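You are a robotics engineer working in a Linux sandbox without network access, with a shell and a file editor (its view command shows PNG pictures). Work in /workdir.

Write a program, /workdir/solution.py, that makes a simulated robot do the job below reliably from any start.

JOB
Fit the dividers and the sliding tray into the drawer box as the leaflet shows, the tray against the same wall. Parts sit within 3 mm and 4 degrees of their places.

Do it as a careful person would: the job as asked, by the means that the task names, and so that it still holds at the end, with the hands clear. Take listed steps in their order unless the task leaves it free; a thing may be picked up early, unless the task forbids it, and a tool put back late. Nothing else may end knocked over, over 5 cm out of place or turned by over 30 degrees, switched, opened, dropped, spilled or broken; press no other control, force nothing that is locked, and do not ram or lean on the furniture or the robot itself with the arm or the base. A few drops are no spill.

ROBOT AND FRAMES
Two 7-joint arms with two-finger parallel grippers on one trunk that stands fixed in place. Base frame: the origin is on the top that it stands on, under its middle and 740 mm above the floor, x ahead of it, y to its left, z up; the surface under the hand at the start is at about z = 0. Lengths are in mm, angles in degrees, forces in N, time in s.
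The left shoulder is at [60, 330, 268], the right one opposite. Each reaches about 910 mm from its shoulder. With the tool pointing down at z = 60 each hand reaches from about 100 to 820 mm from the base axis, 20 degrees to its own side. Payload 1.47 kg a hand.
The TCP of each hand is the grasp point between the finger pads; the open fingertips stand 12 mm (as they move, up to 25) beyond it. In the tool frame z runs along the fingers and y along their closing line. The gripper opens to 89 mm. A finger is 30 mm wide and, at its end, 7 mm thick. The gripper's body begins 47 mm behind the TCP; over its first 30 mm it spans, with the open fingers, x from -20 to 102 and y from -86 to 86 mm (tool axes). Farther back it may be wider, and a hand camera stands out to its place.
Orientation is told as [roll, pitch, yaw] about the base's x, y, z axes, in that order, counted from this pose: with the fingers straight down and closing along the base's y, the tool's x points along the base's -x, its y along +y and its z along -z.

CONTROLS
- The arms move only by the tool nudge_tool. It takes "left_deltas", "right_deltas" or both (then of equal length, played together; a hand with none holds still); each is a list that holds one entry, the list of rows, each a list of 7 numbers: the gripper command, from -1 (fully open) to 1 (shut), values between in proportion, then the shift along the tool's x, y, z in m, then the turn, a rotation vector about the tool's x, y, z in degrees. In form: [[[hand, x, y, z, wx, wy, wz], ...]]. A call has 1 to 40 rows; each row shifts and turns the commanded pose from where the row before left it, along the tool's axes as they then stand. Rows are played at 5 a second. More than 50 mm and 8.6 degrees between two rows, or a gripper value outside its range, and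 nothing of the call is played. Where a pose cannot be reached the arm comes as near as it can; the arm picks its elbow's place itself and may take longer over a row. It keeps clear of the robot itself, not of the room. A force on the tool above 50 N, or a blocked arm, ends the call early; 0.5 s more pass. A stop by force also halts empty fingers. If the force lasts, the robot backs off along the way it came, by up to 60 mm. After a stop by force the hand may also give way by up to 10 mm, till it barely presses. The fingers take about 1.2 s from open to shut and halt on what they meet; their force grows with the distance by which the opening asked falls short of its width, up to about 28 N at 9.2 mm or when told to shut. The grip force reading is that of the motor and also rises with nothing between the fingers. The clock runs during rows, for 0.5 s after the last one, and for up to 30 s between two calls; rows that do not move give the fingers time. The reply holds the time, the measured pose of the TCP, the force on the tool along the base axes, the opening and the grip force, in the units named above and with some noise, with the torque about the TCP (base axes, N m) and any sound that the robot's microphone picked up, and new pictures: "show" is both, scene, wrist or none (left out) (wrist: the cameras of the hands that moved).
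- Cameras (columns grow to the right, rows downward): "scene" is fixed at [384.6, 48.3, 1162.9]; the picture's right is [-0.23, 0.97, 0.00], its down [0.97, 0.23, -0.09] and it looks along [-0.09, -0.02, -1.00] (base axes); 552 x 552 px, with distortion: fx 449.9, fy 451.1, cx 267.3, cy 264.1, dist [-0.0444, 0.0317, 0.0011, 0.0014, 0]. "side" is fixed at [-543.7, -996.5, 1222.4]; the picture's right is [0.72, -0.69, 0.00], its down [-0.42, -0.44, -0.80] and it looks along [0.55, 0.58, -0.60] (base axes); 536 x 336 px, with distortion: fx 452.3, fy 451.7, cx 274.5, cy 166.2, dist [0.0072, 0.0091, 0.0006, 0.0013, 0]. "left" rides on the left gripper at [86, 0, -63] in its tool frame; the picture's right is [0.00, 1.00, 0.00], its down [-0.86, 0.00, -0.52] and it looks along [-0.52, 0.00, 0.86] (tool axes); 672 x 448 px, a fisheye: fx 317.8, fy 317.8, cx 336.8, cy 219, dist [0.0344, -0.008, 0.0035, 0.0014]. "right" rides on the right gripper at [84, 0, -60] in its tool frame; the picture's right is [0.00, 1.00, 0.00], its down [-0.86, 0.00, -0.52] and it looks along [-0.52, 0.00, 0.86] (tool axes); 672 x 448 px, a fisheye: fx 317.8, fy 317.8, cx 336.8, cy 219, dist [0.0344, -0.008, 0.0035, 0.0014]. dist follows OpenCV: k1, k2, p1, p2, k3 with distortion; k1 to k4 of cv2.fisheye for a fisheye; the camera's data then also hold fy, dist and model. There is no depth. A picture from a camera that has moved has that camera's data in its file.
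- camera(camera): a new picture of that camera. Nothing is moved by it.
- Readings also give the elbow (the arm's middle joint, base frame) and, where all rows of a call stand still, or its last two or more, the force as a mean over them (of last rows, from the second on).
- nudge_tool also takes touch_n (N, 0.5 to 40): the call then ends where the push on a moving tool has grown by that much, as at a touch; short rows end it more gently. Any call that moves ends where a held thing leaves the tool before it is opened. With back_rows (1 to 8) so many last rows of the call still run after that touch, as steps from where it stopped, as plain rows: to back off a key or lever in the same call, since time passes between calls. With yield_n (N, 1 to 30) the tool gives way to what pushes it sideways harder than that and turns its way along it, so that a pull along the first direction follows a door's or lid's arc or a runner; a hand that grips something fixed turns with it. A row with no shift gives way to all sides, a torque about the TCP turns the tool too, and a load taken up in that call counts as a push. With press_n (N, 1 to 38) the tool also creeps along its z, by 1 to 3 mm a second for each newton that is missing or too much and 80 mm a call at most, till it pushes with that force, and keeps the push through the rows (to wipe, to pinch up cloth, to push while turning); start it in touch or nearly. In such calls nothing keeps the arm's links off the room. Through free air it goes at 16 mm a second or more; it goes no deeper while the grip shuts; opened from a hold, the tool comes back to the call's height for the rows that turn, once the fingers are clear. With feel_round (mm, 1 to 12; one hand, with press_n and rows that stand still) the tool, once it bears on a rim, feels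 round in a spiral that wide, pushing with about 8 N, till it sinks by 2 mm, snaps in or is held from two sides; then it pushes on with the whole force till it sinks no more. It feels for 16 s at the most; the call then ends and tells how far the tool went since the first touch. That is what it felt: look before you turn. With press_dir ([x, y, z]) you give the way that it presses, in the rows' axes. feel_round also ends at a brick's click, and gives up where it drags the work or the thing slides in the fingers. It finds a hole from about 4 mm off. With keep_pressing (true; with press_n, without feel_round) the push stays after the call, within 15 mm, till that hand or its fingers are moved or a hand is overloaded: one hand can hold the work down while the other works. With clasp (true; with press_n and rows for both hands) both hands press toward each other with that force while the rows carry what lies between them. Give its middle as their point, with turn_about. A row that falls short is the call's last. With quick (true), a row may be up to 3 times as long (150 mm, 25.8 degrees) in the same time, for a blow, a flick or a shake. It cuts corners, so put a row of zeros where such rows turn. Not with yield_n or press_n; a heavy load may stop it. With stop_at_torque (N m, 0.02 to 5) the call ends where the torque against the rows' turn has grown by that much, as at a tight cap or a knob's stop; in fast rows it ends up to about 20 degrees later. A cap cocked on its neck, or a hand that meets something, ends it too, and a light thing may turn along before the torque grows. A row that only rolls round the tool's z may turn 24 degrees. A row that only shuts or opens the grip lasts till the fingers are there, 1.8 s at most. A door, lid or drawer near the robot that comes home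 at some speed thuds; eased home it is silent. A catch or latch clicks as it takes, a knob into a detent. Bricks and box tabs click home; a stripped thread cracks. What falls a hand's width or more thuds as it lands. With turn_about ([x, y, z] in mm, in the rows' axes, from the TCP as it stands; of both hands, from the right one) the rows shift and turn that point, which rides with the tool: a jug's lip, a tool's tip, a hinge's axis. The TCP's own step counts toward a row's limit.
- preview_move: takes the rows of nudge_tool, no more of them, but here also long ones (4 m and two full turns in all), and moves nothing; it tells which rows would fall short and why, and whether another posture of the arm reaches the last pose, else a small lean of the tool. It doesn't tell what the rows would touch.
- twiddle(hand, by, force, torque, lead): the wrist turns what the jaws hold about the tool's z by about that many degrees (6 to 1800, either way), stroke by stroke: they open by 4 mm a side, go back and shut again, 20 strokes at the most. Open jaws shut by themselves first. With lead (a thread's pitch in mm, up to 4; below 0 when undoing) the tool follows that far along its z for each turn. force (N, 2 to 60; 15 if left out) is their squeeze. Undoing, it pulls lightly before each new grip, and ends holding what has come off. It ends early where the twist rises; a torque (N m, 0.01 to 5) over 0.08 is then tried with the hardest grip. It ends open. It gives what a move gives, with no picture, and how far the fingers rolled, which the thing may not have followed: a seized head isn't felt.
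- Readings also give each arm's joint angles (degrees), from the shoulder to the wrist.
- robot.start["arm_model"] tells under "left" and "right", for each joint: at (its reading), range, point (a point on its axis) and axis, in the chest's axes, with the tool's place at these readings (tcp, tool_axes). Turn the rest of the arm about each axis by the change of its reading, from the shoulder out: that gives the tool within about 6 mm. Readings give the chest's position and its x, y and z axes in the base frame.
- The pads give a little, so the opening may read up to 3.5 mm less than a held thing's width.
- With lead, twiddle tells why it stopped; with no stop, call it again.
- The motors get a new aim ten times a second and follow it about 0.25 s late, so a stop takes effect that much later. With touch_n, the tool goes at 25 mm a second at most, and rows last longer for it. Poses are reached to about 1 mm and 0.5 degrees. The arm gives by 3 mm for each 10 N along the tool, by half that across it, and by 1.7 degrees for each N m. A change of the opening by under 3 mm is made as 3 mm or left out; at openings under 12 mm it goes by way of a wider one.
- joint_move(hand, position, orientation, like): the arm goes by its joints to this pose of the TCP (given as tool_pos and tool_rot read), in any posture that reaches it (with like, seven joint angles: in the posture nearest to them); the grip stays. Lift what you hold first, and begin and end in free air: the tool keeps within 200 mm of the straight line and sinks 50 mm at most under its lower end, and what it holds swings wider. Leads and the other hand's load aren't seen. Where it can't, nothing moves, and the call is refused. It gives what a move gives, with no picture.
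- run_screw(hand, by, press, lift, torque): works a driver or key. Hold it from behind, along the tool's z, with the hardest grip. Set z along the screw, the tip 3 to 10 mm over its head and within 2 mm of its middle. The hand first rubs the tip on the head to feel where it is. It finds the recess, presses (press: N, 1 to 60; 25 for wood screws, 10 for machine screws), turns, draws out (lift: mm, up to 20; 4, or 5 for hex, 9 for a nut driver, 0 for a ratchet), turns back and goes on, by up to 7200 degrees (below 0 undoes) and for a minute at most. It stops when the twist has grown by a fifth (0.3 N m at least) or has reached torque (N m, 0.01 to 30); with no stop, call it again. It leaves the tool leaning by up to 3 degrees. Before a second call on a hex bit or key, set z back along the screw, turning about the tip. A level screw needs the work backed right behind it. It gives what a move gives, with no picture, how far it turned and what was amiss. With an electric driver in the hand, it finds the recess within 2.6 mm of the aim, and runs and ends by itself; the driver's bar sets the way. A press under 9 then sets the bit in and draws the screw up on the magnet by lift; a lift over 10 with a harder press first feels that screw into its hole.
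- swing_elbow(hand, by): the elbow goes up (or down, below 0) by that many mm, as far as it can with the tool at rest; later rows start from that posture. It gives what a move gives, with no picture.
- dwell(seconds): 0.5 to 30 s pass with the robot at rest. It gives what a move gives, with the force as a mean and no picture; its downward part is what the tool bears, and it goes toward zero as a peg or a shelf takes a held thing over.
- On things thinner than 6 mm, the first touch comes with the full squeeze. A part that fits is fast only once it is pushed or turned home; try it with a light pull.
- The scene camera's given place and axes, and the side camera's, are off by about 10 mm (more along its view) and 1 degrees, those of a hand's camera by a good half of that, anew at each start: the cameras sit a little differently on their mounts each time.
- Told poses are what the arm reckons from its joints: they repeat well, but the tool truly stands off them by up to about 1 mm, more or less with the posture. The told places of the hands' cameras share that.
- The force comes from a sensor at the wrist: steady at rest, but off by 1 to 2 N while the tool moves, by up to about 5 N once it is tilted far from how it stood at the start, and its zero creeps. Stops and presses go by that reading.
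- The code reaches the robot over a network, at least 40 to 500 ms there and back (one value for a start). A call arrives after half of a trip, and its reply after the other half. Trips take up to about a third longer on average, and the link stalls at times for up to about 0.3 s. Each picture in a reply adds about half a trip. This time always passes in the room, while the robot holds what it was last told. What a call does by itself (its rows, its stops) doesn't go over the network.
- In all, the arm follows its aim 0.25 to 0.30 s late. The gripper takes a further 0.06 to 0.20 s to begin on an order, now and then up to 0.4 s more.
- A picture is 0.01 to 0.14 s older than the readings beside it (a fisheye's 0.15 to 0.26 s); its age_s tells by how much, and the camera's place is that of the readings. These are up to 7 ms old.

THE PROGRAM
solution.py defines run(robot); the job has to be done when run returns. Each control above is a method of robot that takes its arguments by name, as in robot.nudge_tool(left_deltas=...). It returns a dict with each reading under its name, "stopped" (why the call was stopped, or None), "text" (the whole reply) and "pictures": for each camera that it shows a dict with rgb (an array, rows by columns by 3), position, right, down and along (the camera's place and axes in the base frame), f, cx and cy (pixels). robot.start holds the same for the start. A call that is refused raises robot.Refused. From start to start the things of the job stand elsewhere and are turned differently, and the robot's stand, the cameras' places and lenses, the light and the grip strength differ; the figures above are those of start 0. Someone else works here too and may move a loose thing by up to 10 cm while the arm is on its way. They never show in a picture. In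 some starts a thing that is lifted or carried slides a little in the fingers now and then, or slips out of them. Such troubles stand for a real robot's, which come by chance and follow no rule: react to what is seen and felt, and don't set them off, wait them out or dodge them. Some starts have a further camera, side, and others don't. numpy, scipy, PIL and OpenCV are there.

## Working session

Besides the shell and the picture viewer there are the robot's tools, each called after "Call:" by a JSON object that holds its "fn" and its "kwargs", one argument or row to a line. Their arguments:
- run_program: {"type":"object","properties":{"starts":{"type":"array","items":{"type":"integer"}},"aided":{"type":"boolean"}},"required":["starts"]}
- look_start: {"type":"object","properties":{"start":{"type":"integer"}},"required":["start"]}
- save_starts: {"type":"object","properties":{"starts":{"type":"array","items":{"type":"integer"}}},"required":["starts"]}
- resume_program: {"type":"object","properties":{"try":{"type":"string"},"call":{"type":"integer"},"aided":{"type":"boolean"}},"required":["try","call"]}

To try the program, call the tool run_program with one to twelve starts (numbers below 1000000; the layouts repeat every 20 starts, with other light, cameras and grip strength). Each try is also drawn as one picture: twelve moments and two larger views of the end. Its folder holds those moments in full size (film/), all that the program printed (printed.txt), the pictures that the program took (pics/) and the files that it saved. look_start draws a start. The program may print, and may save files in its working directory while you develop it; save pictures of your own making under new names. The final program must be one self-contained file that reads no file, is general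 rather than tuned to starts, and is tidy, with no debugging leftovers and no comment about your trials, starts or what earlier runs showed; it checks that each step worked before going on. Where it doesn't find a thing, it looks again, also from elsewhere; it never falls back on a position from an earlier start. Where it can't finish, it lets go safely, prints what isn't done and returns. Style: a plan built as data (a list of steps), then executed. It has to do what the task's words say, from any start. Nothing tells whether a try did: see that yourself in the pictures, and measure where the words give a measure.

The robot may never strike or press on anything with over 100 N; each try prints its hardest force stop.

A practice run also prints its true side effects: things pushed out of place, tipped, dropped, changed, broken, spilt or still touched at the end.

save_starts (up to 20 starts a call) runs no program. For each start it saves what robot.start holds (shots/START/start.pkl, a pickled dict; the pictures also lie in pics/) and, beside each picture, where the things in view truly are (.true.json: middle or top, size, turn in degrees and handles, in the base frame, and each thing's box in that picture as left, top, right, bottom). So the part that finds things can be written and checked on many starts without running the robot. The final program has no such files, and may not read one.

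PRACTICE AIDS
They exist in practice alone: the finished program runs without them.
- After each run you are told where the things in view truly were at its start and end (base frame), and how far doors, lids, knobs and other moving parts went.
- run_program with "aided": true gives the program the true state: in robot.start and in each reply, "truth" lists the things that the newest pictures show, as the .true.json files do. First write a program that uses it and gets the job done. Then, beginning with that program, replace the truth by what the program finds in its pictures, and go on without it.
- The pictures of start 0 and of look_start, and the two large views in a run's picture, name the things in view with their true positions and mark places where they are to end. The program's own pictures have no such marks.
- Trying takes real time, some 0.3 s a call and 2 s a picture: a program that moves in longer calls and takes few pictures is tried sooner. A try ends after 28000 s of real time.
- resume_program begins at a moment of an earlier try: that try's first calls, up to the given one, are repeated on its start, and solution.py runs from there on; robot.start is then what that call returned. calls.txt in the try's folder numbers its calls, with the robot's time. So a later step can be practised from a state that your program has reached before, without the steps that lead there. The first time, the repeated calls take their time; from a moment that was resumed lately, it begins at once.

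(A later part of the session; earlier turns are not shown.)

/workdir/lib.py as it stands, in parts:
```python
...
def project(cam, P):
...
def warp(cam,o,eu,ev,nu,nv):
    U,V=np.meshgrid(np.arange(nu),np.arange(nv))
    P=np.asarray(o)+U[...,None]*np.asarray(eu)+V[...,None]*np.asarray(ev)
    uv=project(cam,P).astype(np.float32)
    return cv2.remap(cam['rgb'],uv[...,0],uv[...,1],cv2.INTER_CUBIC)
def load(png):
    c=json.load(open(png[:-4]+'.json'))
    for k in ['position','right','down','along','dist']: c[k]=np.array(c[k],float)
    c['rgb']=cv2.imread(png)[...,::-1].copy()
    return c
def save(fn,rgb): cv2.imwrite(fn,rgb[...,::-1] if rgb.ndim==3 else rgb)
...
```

View /workdir/tmp/a.png

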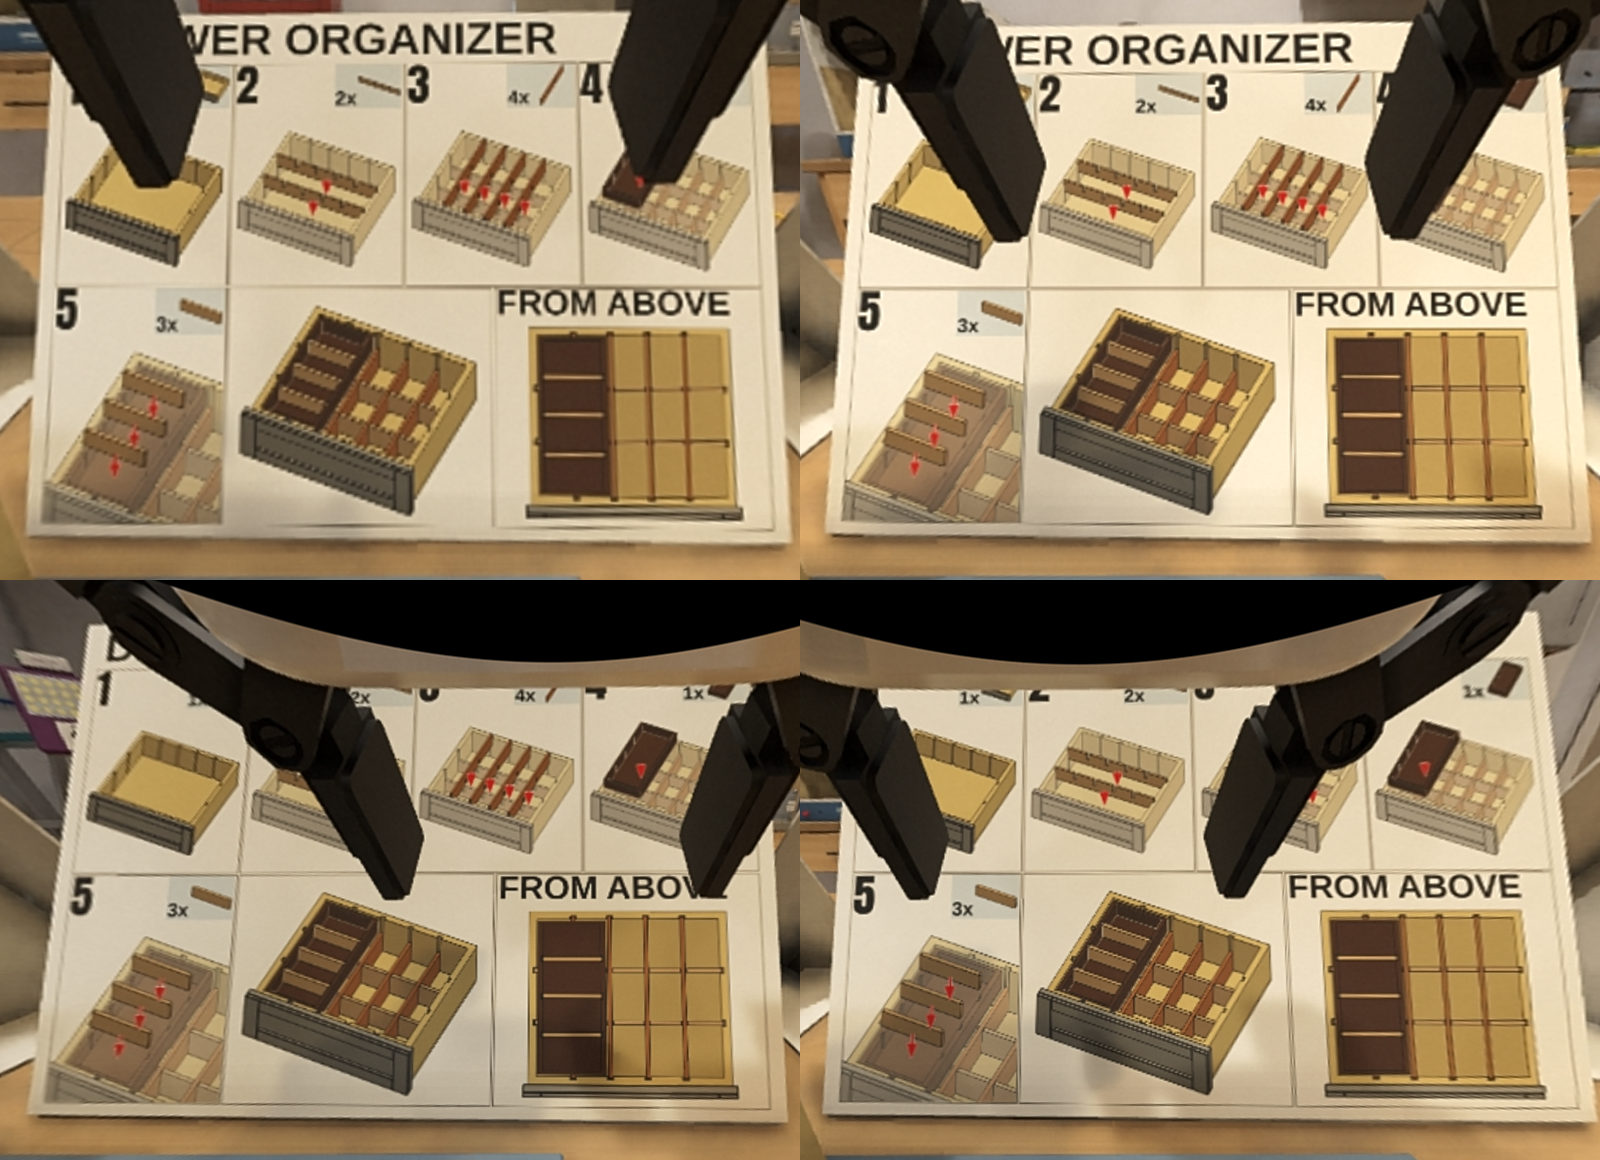

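View /workdir/tmp/b.png

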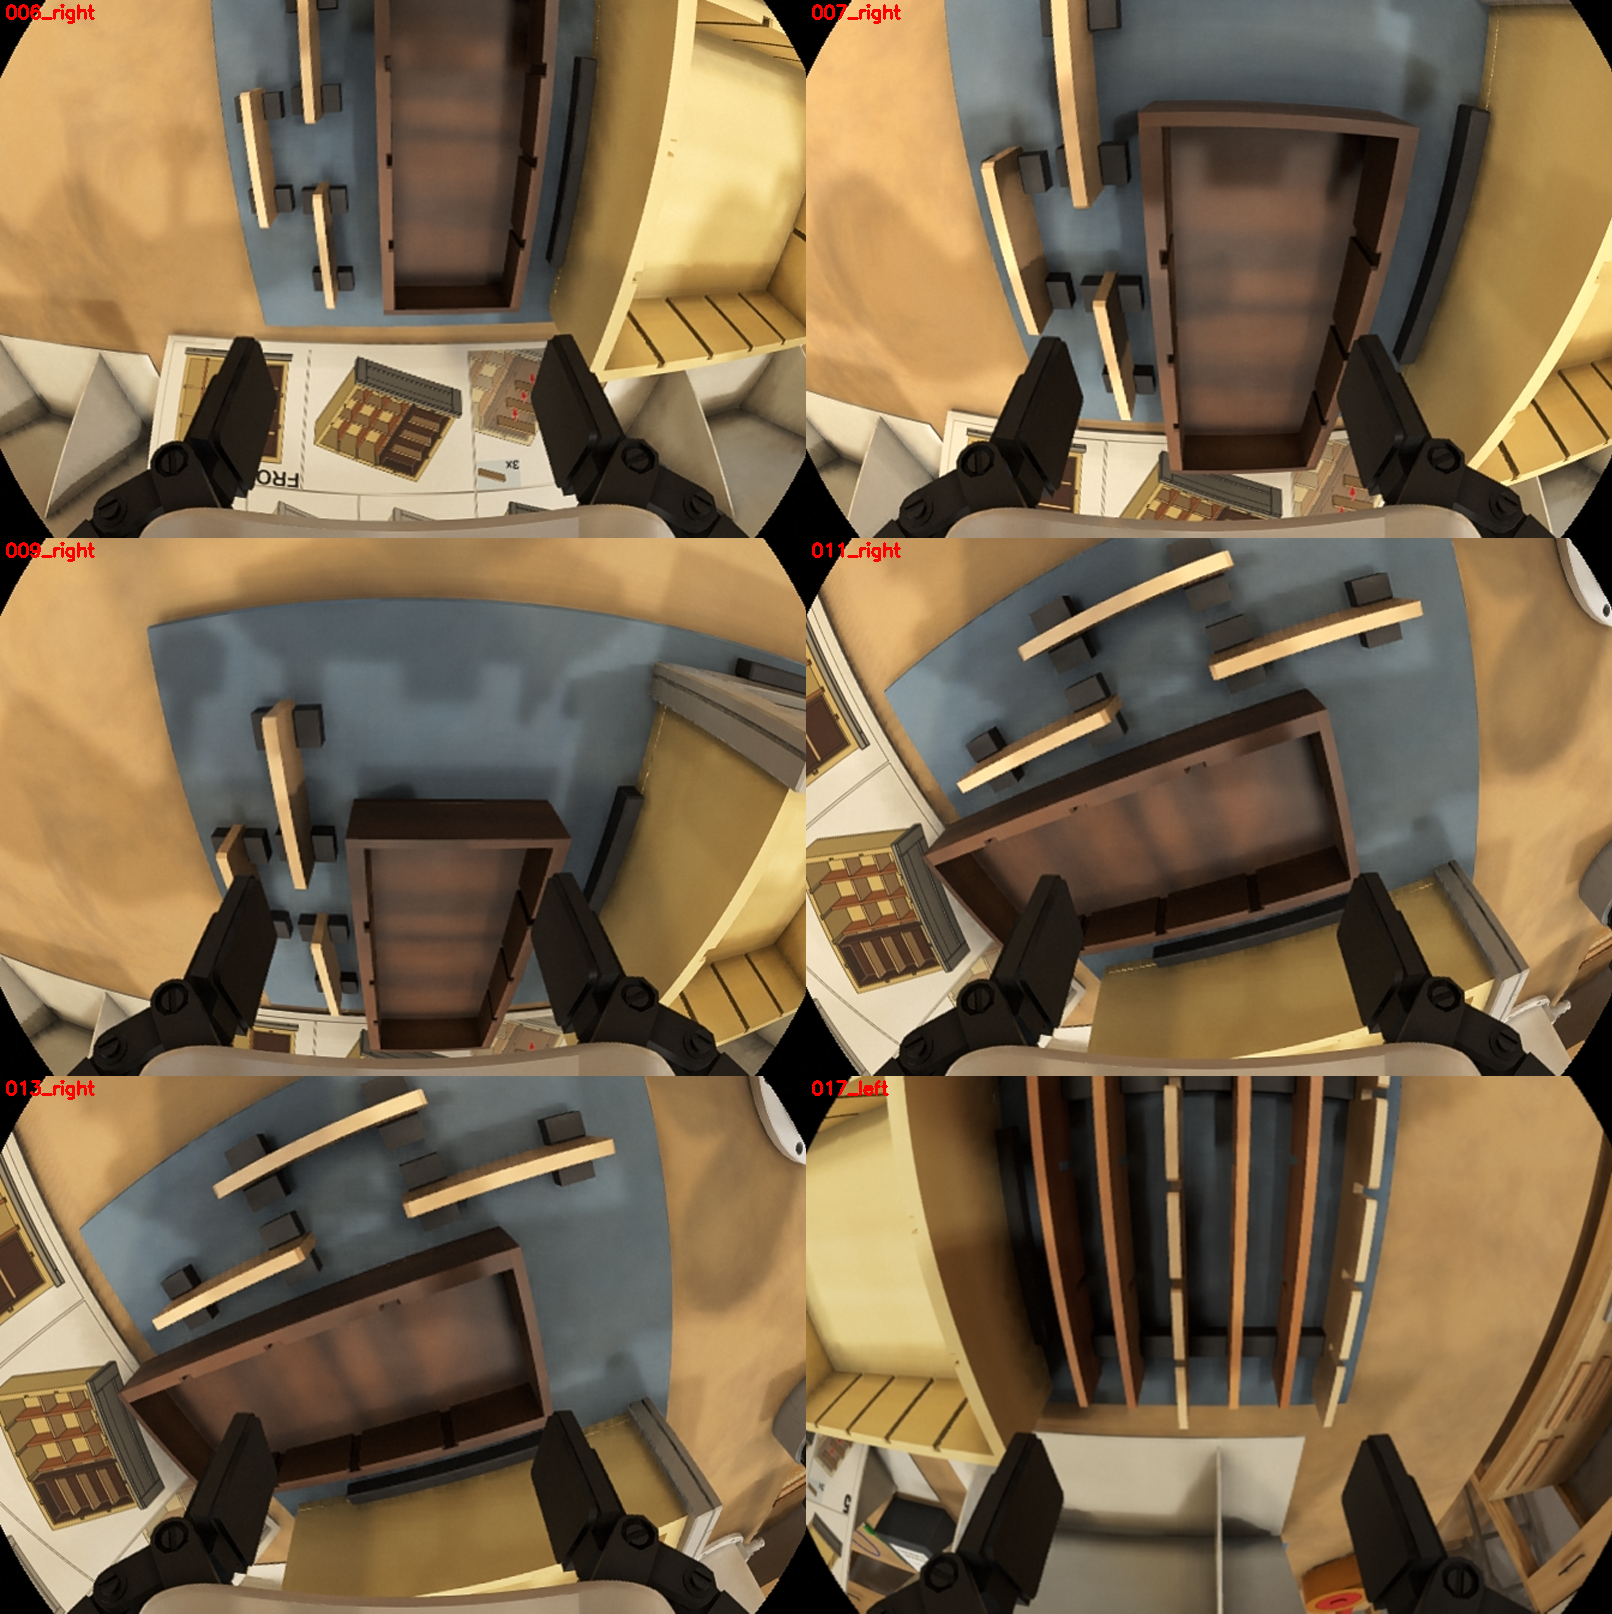

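View /workdir/tmp/c.png

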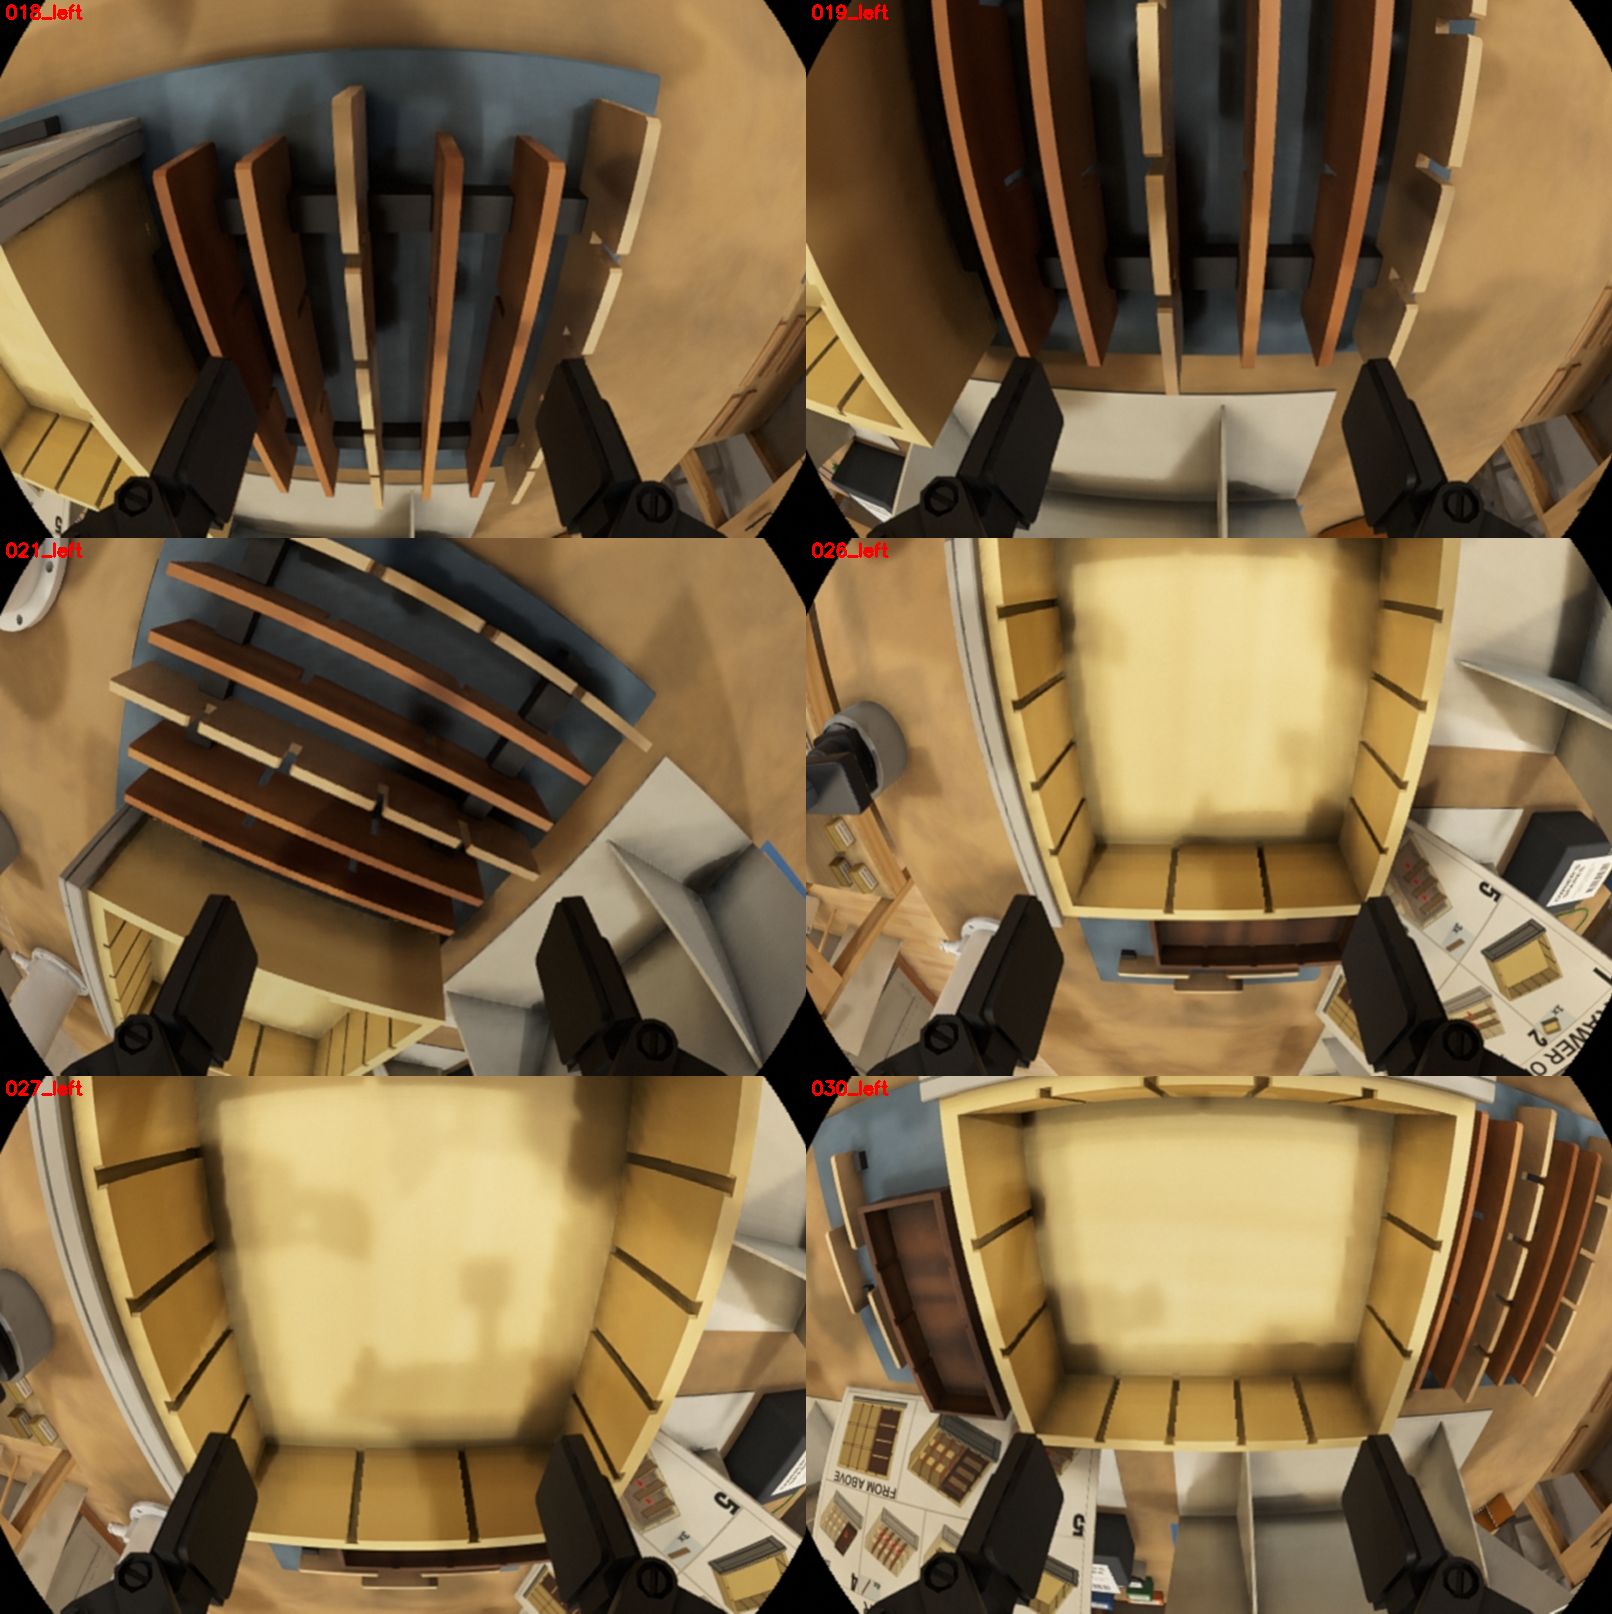

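```bash
cd /workdir; cat >> lib.py <<'EOF'
def topview(cam,z,x0,x1,y0,y1,res,grid=0):
    # rows: x increasing downward ; cols: y increasing to the right (as the hand camera sees at yaw 0)
    im=warp(cam,[x0,y0,z],[0,res,0],[res,0,0],int((y1-y0)/res),int((x1-x0)/res))
    if grid:
        for x in np.arange(np.ceil(x0/grid)*grid,x1,grid):
            v=int((x-x0)/res); cv2.line(im,(0,v),(8,v),(255,0,0),1); cv2.putText(im,'%d'%x,(10,v+4),0,0.4,(255,0,0),1)
        for y in np.arange(np.ceil(y0/grid)*grid,y1,grid):
            u=int((y-y0)/res); cv2.line(im,(u,0),(u,8),(255,0,0),1); cv2.putText(im,'%d'%y,(u-10,20),0,0.4,(255,0,0),1)
    return im
EOF
P=runs/002_start1/pics
python3 -c "
from lib import *
ims=[]
for n in ['027','031','034','038']:
    cam=load(f'$P/{n}_left.png')
    ims.append(topview(cam,102,211,531,-156,204,0.45,20))
save('tmp/a.png',np.vstack([np.hstack(ims[:2]),np.hstack(ims[2:])]))
"
```

```text
(no output)
```

View /workdir/tmp/a.png

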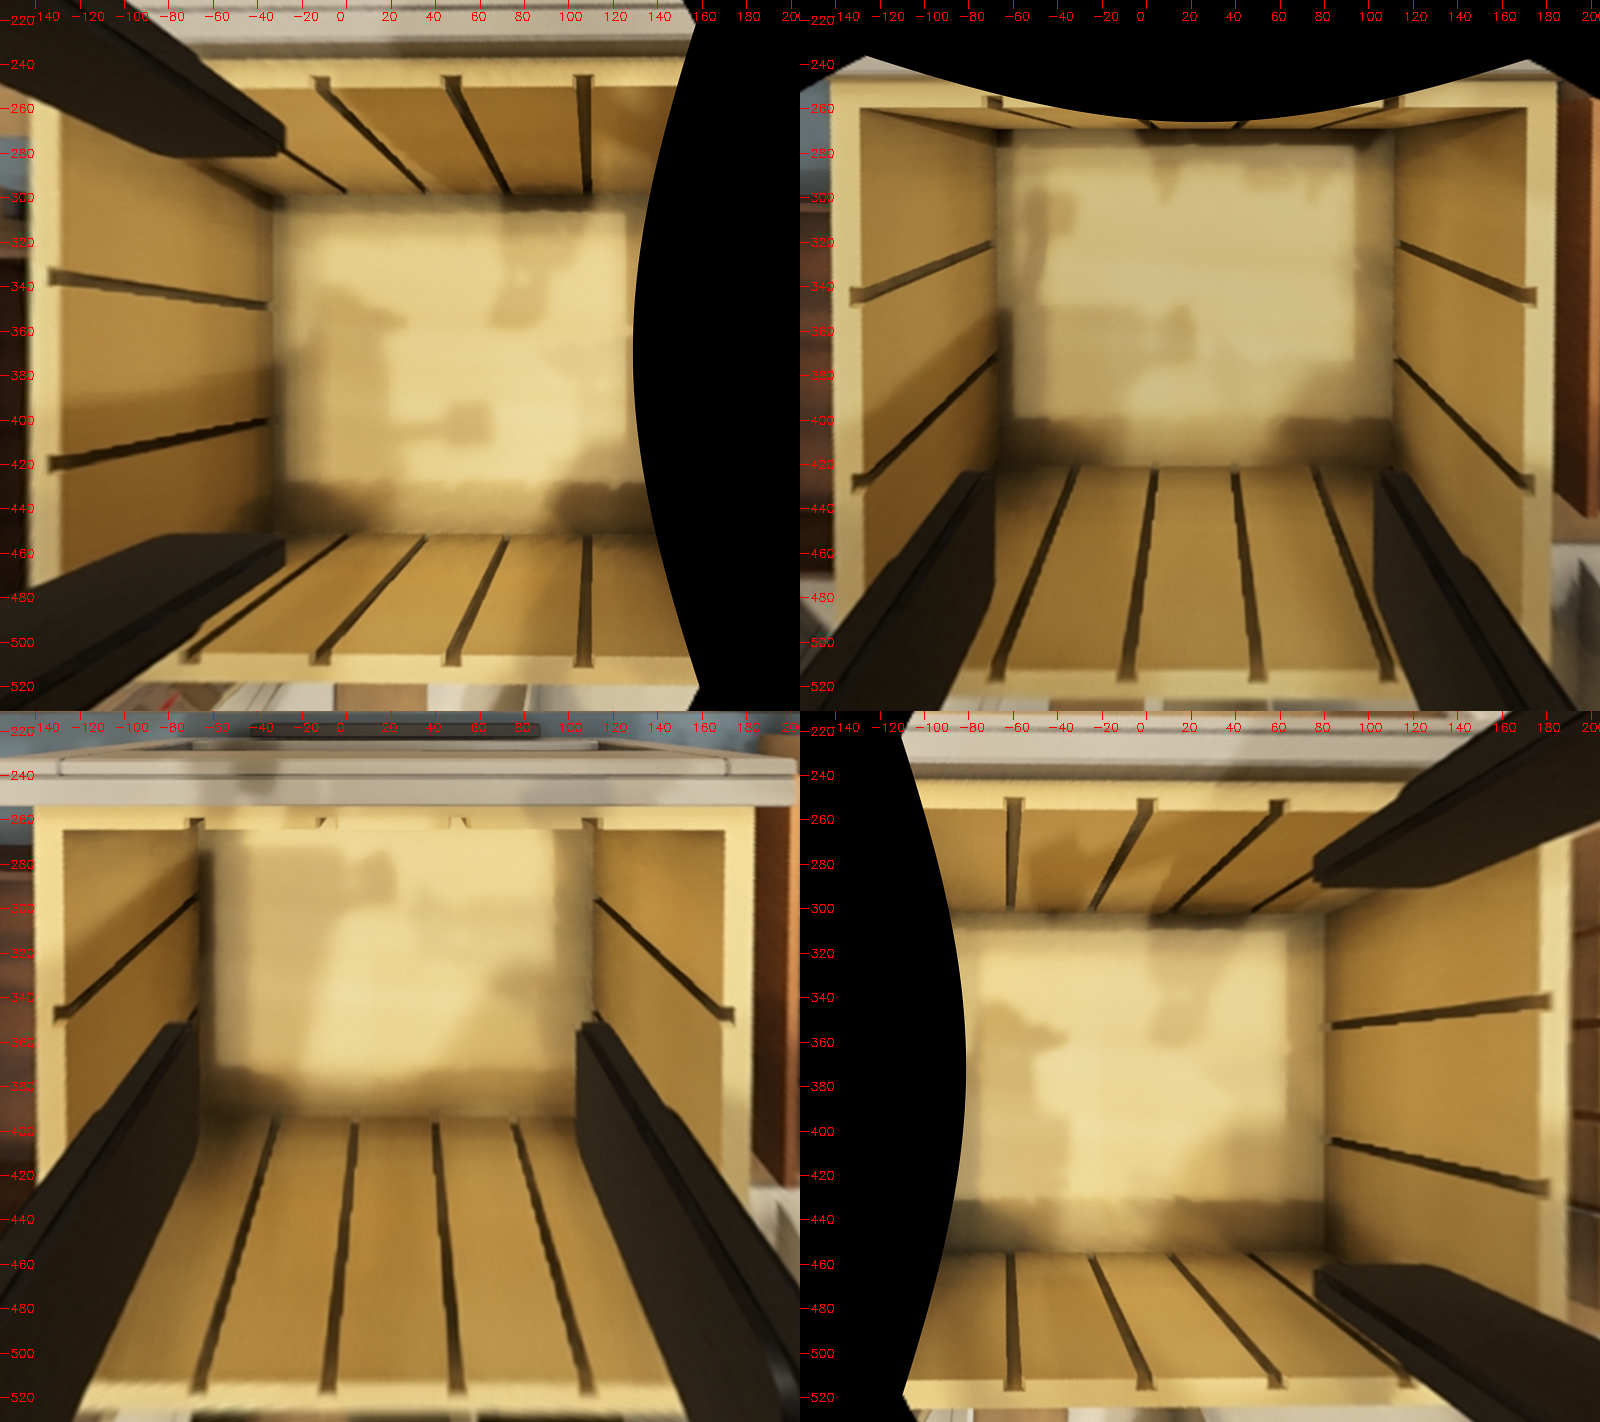

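```bash
cd /workdir; cat > fit0.py <<'EOF'
from lib import *
from scipy.optimize import least_squares
from scipy.spatial.transform import Rotation as Rot
from scipy.ndimage import map_coordinates, gaussian_filter
def corr(cam,d):
    C=np.stack([cam['right'],cam['down'],cam['along']],1)
    u,_,vt=np.linalg.svd(C); C=u@vt
    c=dict(cam); c['position']=cam['position']+C@d[:3]
    C=C@Rot.from_rotvec(d[3:6],degrees=True).as_matrix()
    c['right'],c['down'],c['along']=C.T
    return c
def grey(cam):
    if 'g' not in cam: cam['g']=gaussian_filter(cam['rgb'].astype(float)@[.4,.45,.15],0.6)
    return cam['g']
def seg(a,b,bright,step=6,trim=3):
    a=np.array(a,float);b=np.array(b,float);L=np.linalg.norm(b-a); n=step if step<0 else 0
    return a,b,np.array(bright,float)
def samples(segs,counts):
    P=[];D=[];B=[]
    for (a,b,br),n in zip(segs,counts):
        t=(np.arange(n)+.5)/n
        P.append(a+t[:,None]*(b-a)); D.append(np.tile((b-a)/np.linalg.norm(b-a),(n,1))); B.append(np.tile(br,(n,1)))
    return np.vstack(P),np.vstack(D),np.vstack(B)
def finger_mask():
    m=np.ones((448,672),np.uint8)
    for s in (1,-1):
        pts=np.array([[185,270],[222,275],[245,325],[225,400],[225,448],[40,448],[95,365],[135,350]],float)
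        if s<0: pts[:,0]=674-pts[:,0]
        cv2.fillPoly(m,[pts.astype(np.int32)],0)
    m[408:]=0; m[:3]=0
    yy,xx=np.mgrid[:448,:672]; m[np.hypot(xx-336.8,yy-219)>335]=0
    return m
FM=finger_mask()
def search(cam,P,D,B,w,thr=4):
    uv=project(cam,P); t=project(cam,P+D*.5)-uv; t/=np.linalg.norm(t,axis=1)[:,None]
    n=np.stack([-t[:,1],t[:,0]],1); b=project(cam,P+B*.5)-uv
    n*=np.sign((n*b).sum(1))[:,None]
    s=np.arange(-w-1,w+1.01,.25); g=grey(cam)
    prof=0
    for o in (-1,0,1):
        q=uv[:,None]+s[None,:,None]*n[:,None]+o*t[:,None]
        prof=prof+map_coordinates(g,[q[...,1],q[...,0]],order=1,mode='nearest')/3
    gr=(prof[:,4:]-prof[:,:-4]); ss=s[2:-2]
    k=gr.argmax(1); i=np.arange(len(k)); kk=np.clip(k,2,len(ss)-3)
    a,b_,c=gr[i,kk-2],gr[i,kk],gr[i,kk+2]
    off=ss[kk]+.5*np.clip(.5*(a-c)/np.minimum(a-2*b_+c,-1e-6),-1,1)
    ui=np.round(uv).astype(int)
    ok=(k==kk)&(b_>thr)&(ui[:,0]>=0)&(ui[:,0]<672)&(ui[:,1]>=0)&(ui[:,1]<448)
    ok[ok]&=FM[ui[ok,1],ui[ok,0]]>0
    return uv+off[:,None]*n,n,ok
def fit(cams,model,p0,free,ws,prior={},step=5,verbose=True):
    p=dict(p0); segs=model(p); counts=[max(1,int(np.linalg.norm(b-a)/step)) for a,b,_ in segs]
    dv=lambda p:np.array([p['c%d'%i] for i in range(6)])
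    for w in ws:
        P,D,B=samples(model(p),counts)
        obs=[search(corr(c,dv(p)),P,D,B,w) for c in cams]
        def res(x,split=False):
            q=dict(p); q.update(zip(free,x)); P,_,_=samples(model(q),counts)
            r=[((project(corr(c,dv(q)),P[ok])-T[ok])*n[ok]).sum(1)+q.get('bloom',0)*-1 for c,(T,n,ok) in zip(cams,obs)]
            if split: return r
            return np.concatenate(r+[[(q[k]-m)/s for k,(m,s) in prior.items()]])
        sol=least_squares(res,[p[k] for k in free],loss='cauchy',f_scale=max(.3,w/8))
        p.update(zip(free,sol.x))
    r=res(sol.x,True)
    if verbose:
        print({k:round(float(p[k]),2) for k in free}); print([(len(x),round(float(np.median(abs(x))),2)) for x in r])
    return p,[corr(c,dv(p)) for c in cams]
def draw(cam,segs,sc=2):
    im=cv2.resize(cam['rgb'],None,fx=sc,fy=sc,interpolation=cv2.INTER_CUBIC)
    for a,b,_ in segs:
        uv=(project(cam,np.linspace(a,b,20))+.5)*sc-.5
        cv2.polylines(im,[np.round(uv*16).astype(np.int32)],False,(255,0,255),1,cv2.LINE_AA,4)
    return im
def place(segs,x,y,yaw):
    R=Rot.from_euler('z',yaw,degrees=True).as_matrix(); o=np.array([x,y,0])
    return [(R@a+o,R@b+o,R@c) for a,b,c in segs]
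def boxmodel(p):
    a,b,t,h=p['a'],p['b'],p['t'],p['h']; S=[]
    for s in (1,-1):
        for y0,y1 in [(-136,-92),(-76,-36),(-20,20),(36,76),(92,136)]:
            S.append(seg([s*a,y0,h],[s*a,y1,h],[s,0,0]))
        for x0,x1 in [(-116,-48),(-32,32),(48,116)]:
            S.append(seg([x0,s*b,h],[x1,s*b,h],[0,s,0]))
        S.append(seg([-116,s*(b+t),h],[126,s*(b+t),h],[0,-s,0]))
    S.append(seg([a+t,-140,h],[a+t,140,h],[-1,0,0]))
    return place(S,p['x'],p['y'],p['yaw'])
if __name__=='__main__':
    P='runs/002_start1/pics'
    cams=[load(f'{P}/{n}_left.png') for n in ['026','027','030','031','033','034','037','038']]
    p=dict(x=380.5,y=24,yaw=0,a=120,b=140,t=12,h=108,bloom=0,**{'c%d'%i:0 for i in range(6)})
    pr={'c%d'%i:(0,5 if i<3 else .6) for i in range(6)}
    p,cc=fit(cams,boxmodel,p,['x','y','yaw']+list(pr),[16,12,8,5,3],pr)
    p,cc=fit(cams,boxmodel,p,['x','y','yaw','a','b','t','bloom']+list(pr),[3,2,2],pr)
    ims=[topview(c,p['h'],211,531,-156,204,0.45,20) for c in [cc[1],cc[3],cc[5],cc[7]]]
    save('tmp/a.png',np.vstack([np.hstack(ims[:2]),np.hstack(ims[2:])]))
    pickle.dump((p,cc),open('tmp/fit0.pkl','wb'))
EOF
time python3 fit0.py
```

```text
{'x': 379.95, 'y': 23.44, 'yaw': -0.17, 'c0': 3.16, 'c1': -2.9, 'c2': 1.29, 'c3': -0.48, 'c4': -0.15, 'c5': 0.08}
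[(158, 0.25), (138, 0.17), (235, 0.24), (196, 0.32), (158, 0.41), (113, 0.26), (159, 0.3), (129, 0.23)]
{'x': 379.83, 'y': 23.28, 'yaw': -0.48, 'a': 119.48, 'b': 139.51, 't': 11.96, 'bloom': 0.19, 'c0': 3.59, 'c1': -2.83, 'c2': 2.1, 'c3': -0.47, 'c4': -0.3, 'c5': 0.33}
[(156, 0.18), (138, 0.11), (235, 0.12), (195, 0.17), (157, 0.38), (113, 0.24), (157, 0.16), (128, 0.17)]
real	0m2.189s
user	0m3.108s
sys	0m0.275s
```

```bash
cd /workdir; python3 -c "
from fit0 import *
p,cc=pickle.load(open('tmp/fit0.pkl','rb'))
c=cc[1]
ims=[topview(c,108,250,274,-20,130,0.1,5),topview(c,108,490,514,-20,130,0.1,5), topview(cc[7],108,250,274,-80,70,0.1,5),topview(cc[7],108,490,514,-80,70,0.1,5)]
c=cc[3]
a=np.hstack([topview(c,108,330,360,-135,-105,0.08,5),topview(c,108,330,360,150,180,0.08,5),topview(cc[4],108,405,435,-135,-105,0.08,5),topview(cc[4],108,405,435,150,180,0.08,5)])
save('tmp/a.png',np.vstack(ims+[a[:,:1500]]))
"
```

```text
(no output)
```

View /workdir/tmp/a.png

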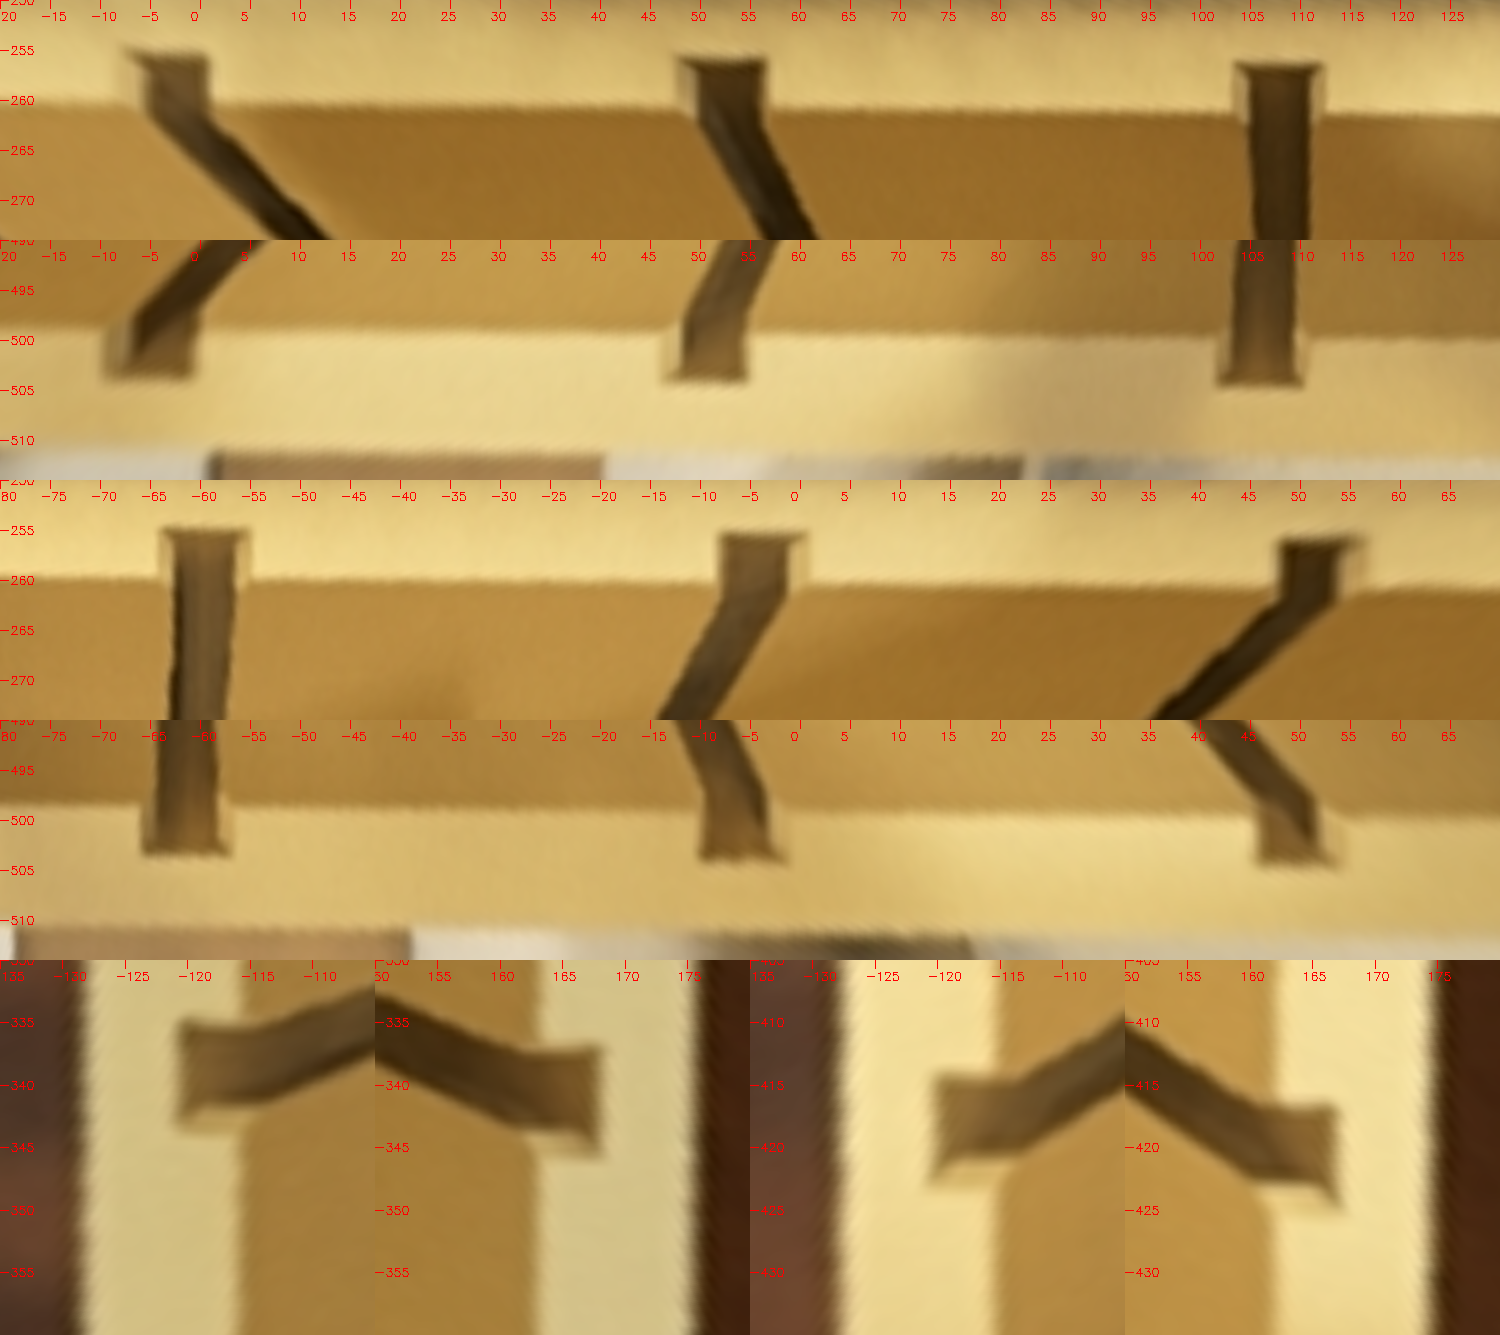

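```bash
cd /workdir; cat > t1.py <<'EOF'
from fit0 import *
p,cc=pickle.load(open('tmp/fit0.pkl','rb'))
P='runs/002_start1/pics'
d=np.array([p['c%d'%i] for i in range(6)])
c=corr(load(f'{P}/021_left.png'),d)
c2=corr(load(f'{P}/030_left.png'),d)
ims=[]
def side(c,y,res=.2,x0=215,x1=530,z1=65,z0=5):
    im=warp(c,[x0,y,z1],[res,0,0],[0,0,-res],int((x1-x0)/res),int((z1-z0)/res))
    for x in range(-150,151,10):
        u=int((371+x-x0)/res); cv2.line(im,(u,0),(u,8),(255,0,0),1); cv2.putText(im,'%d'%x,(u-10,20),0,0.4,(255,0,0),1)
    for z in range(10,61,10):
        v=int((z1-z)/res); cv2.line(im,(0,v),(8,v),(255,0,0),1); cv2.putText(im,'%d'%z,(10,v+4),0,0.4,(255,0,0),1)
    return im
ims=[side(c,296),side(c,260),side(c,224),side(corr(load(f'{P}/018_left.png'),d),398),side(corr(load(f'{P}/019_left.png'),d),260)]
im=np.vstack(ims).astype(float); im=(255*(im/255)**.6).astype(np.uint8)
save('tmp/a.png',im)
# right camera
def traymodel(p):
    S=[]; a,b,t,h=p['ta'],p['tb'],p['tt'],p['th']
    for s in (1,-1):
        for x0,x1 in [(-105,-62),(-47,-8),(8,47),(62,105)]:
            S.append(seg([x0,s*(b-t),h],[x1,s*(b-t),h],[0,s,0]))
    S=place(S,p['tx'],p['ty'],p['tyaw'])
    return S
def smallmodel(p):
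    S=[]
    for x,y in [(301,-314),(441,-314),(371,-354)]:
        for s in (1,-1):
            S.append(seg([x-42,y+s*3,42],[x+42,y+s*3,42],[0,-s,0]))
            S.append(seg([x+s*46.5,y-2,42],[x+s*46.5,y+2,42],[-s,0,0]))
    return S
cams=[load(f'{P}/{n}_right.png') for n in ['006','007','009','011']]
q=dict(bloom=0,**{'c%d'%i:0 for i in range(6)})
pr={'c%d'%i:(0,5 if i<3 else .6) for i in range(6)}
q,cc=fit(cams,smallmodel,q,list(pr),[16,12,8,5,3,2],pr,step=2)
ims=[topview(c,48,290,560,-380,-150,0.3,10) for c in cc]
im=np.vstack([np.hstack(ims[:2]),np.hstack(ims[2:])]).astype(float); im=(255*(im/255)**.6).astype(np.uint8)
save('tmp/b.png',im)
pickle.dump((q,cc),open('tmp/fit1.pkl','wb'))
EOF
python3 t1.py
```

```text
{'c0': -0.93, 'c1': -0.34, 'c2': -9.64, 'c3': 0.0, 'c4': 0.51, 'c5': 0.35}
[(246, 0.22), (247, 0.22), (176, 0.21), (264, 0.23)]
```

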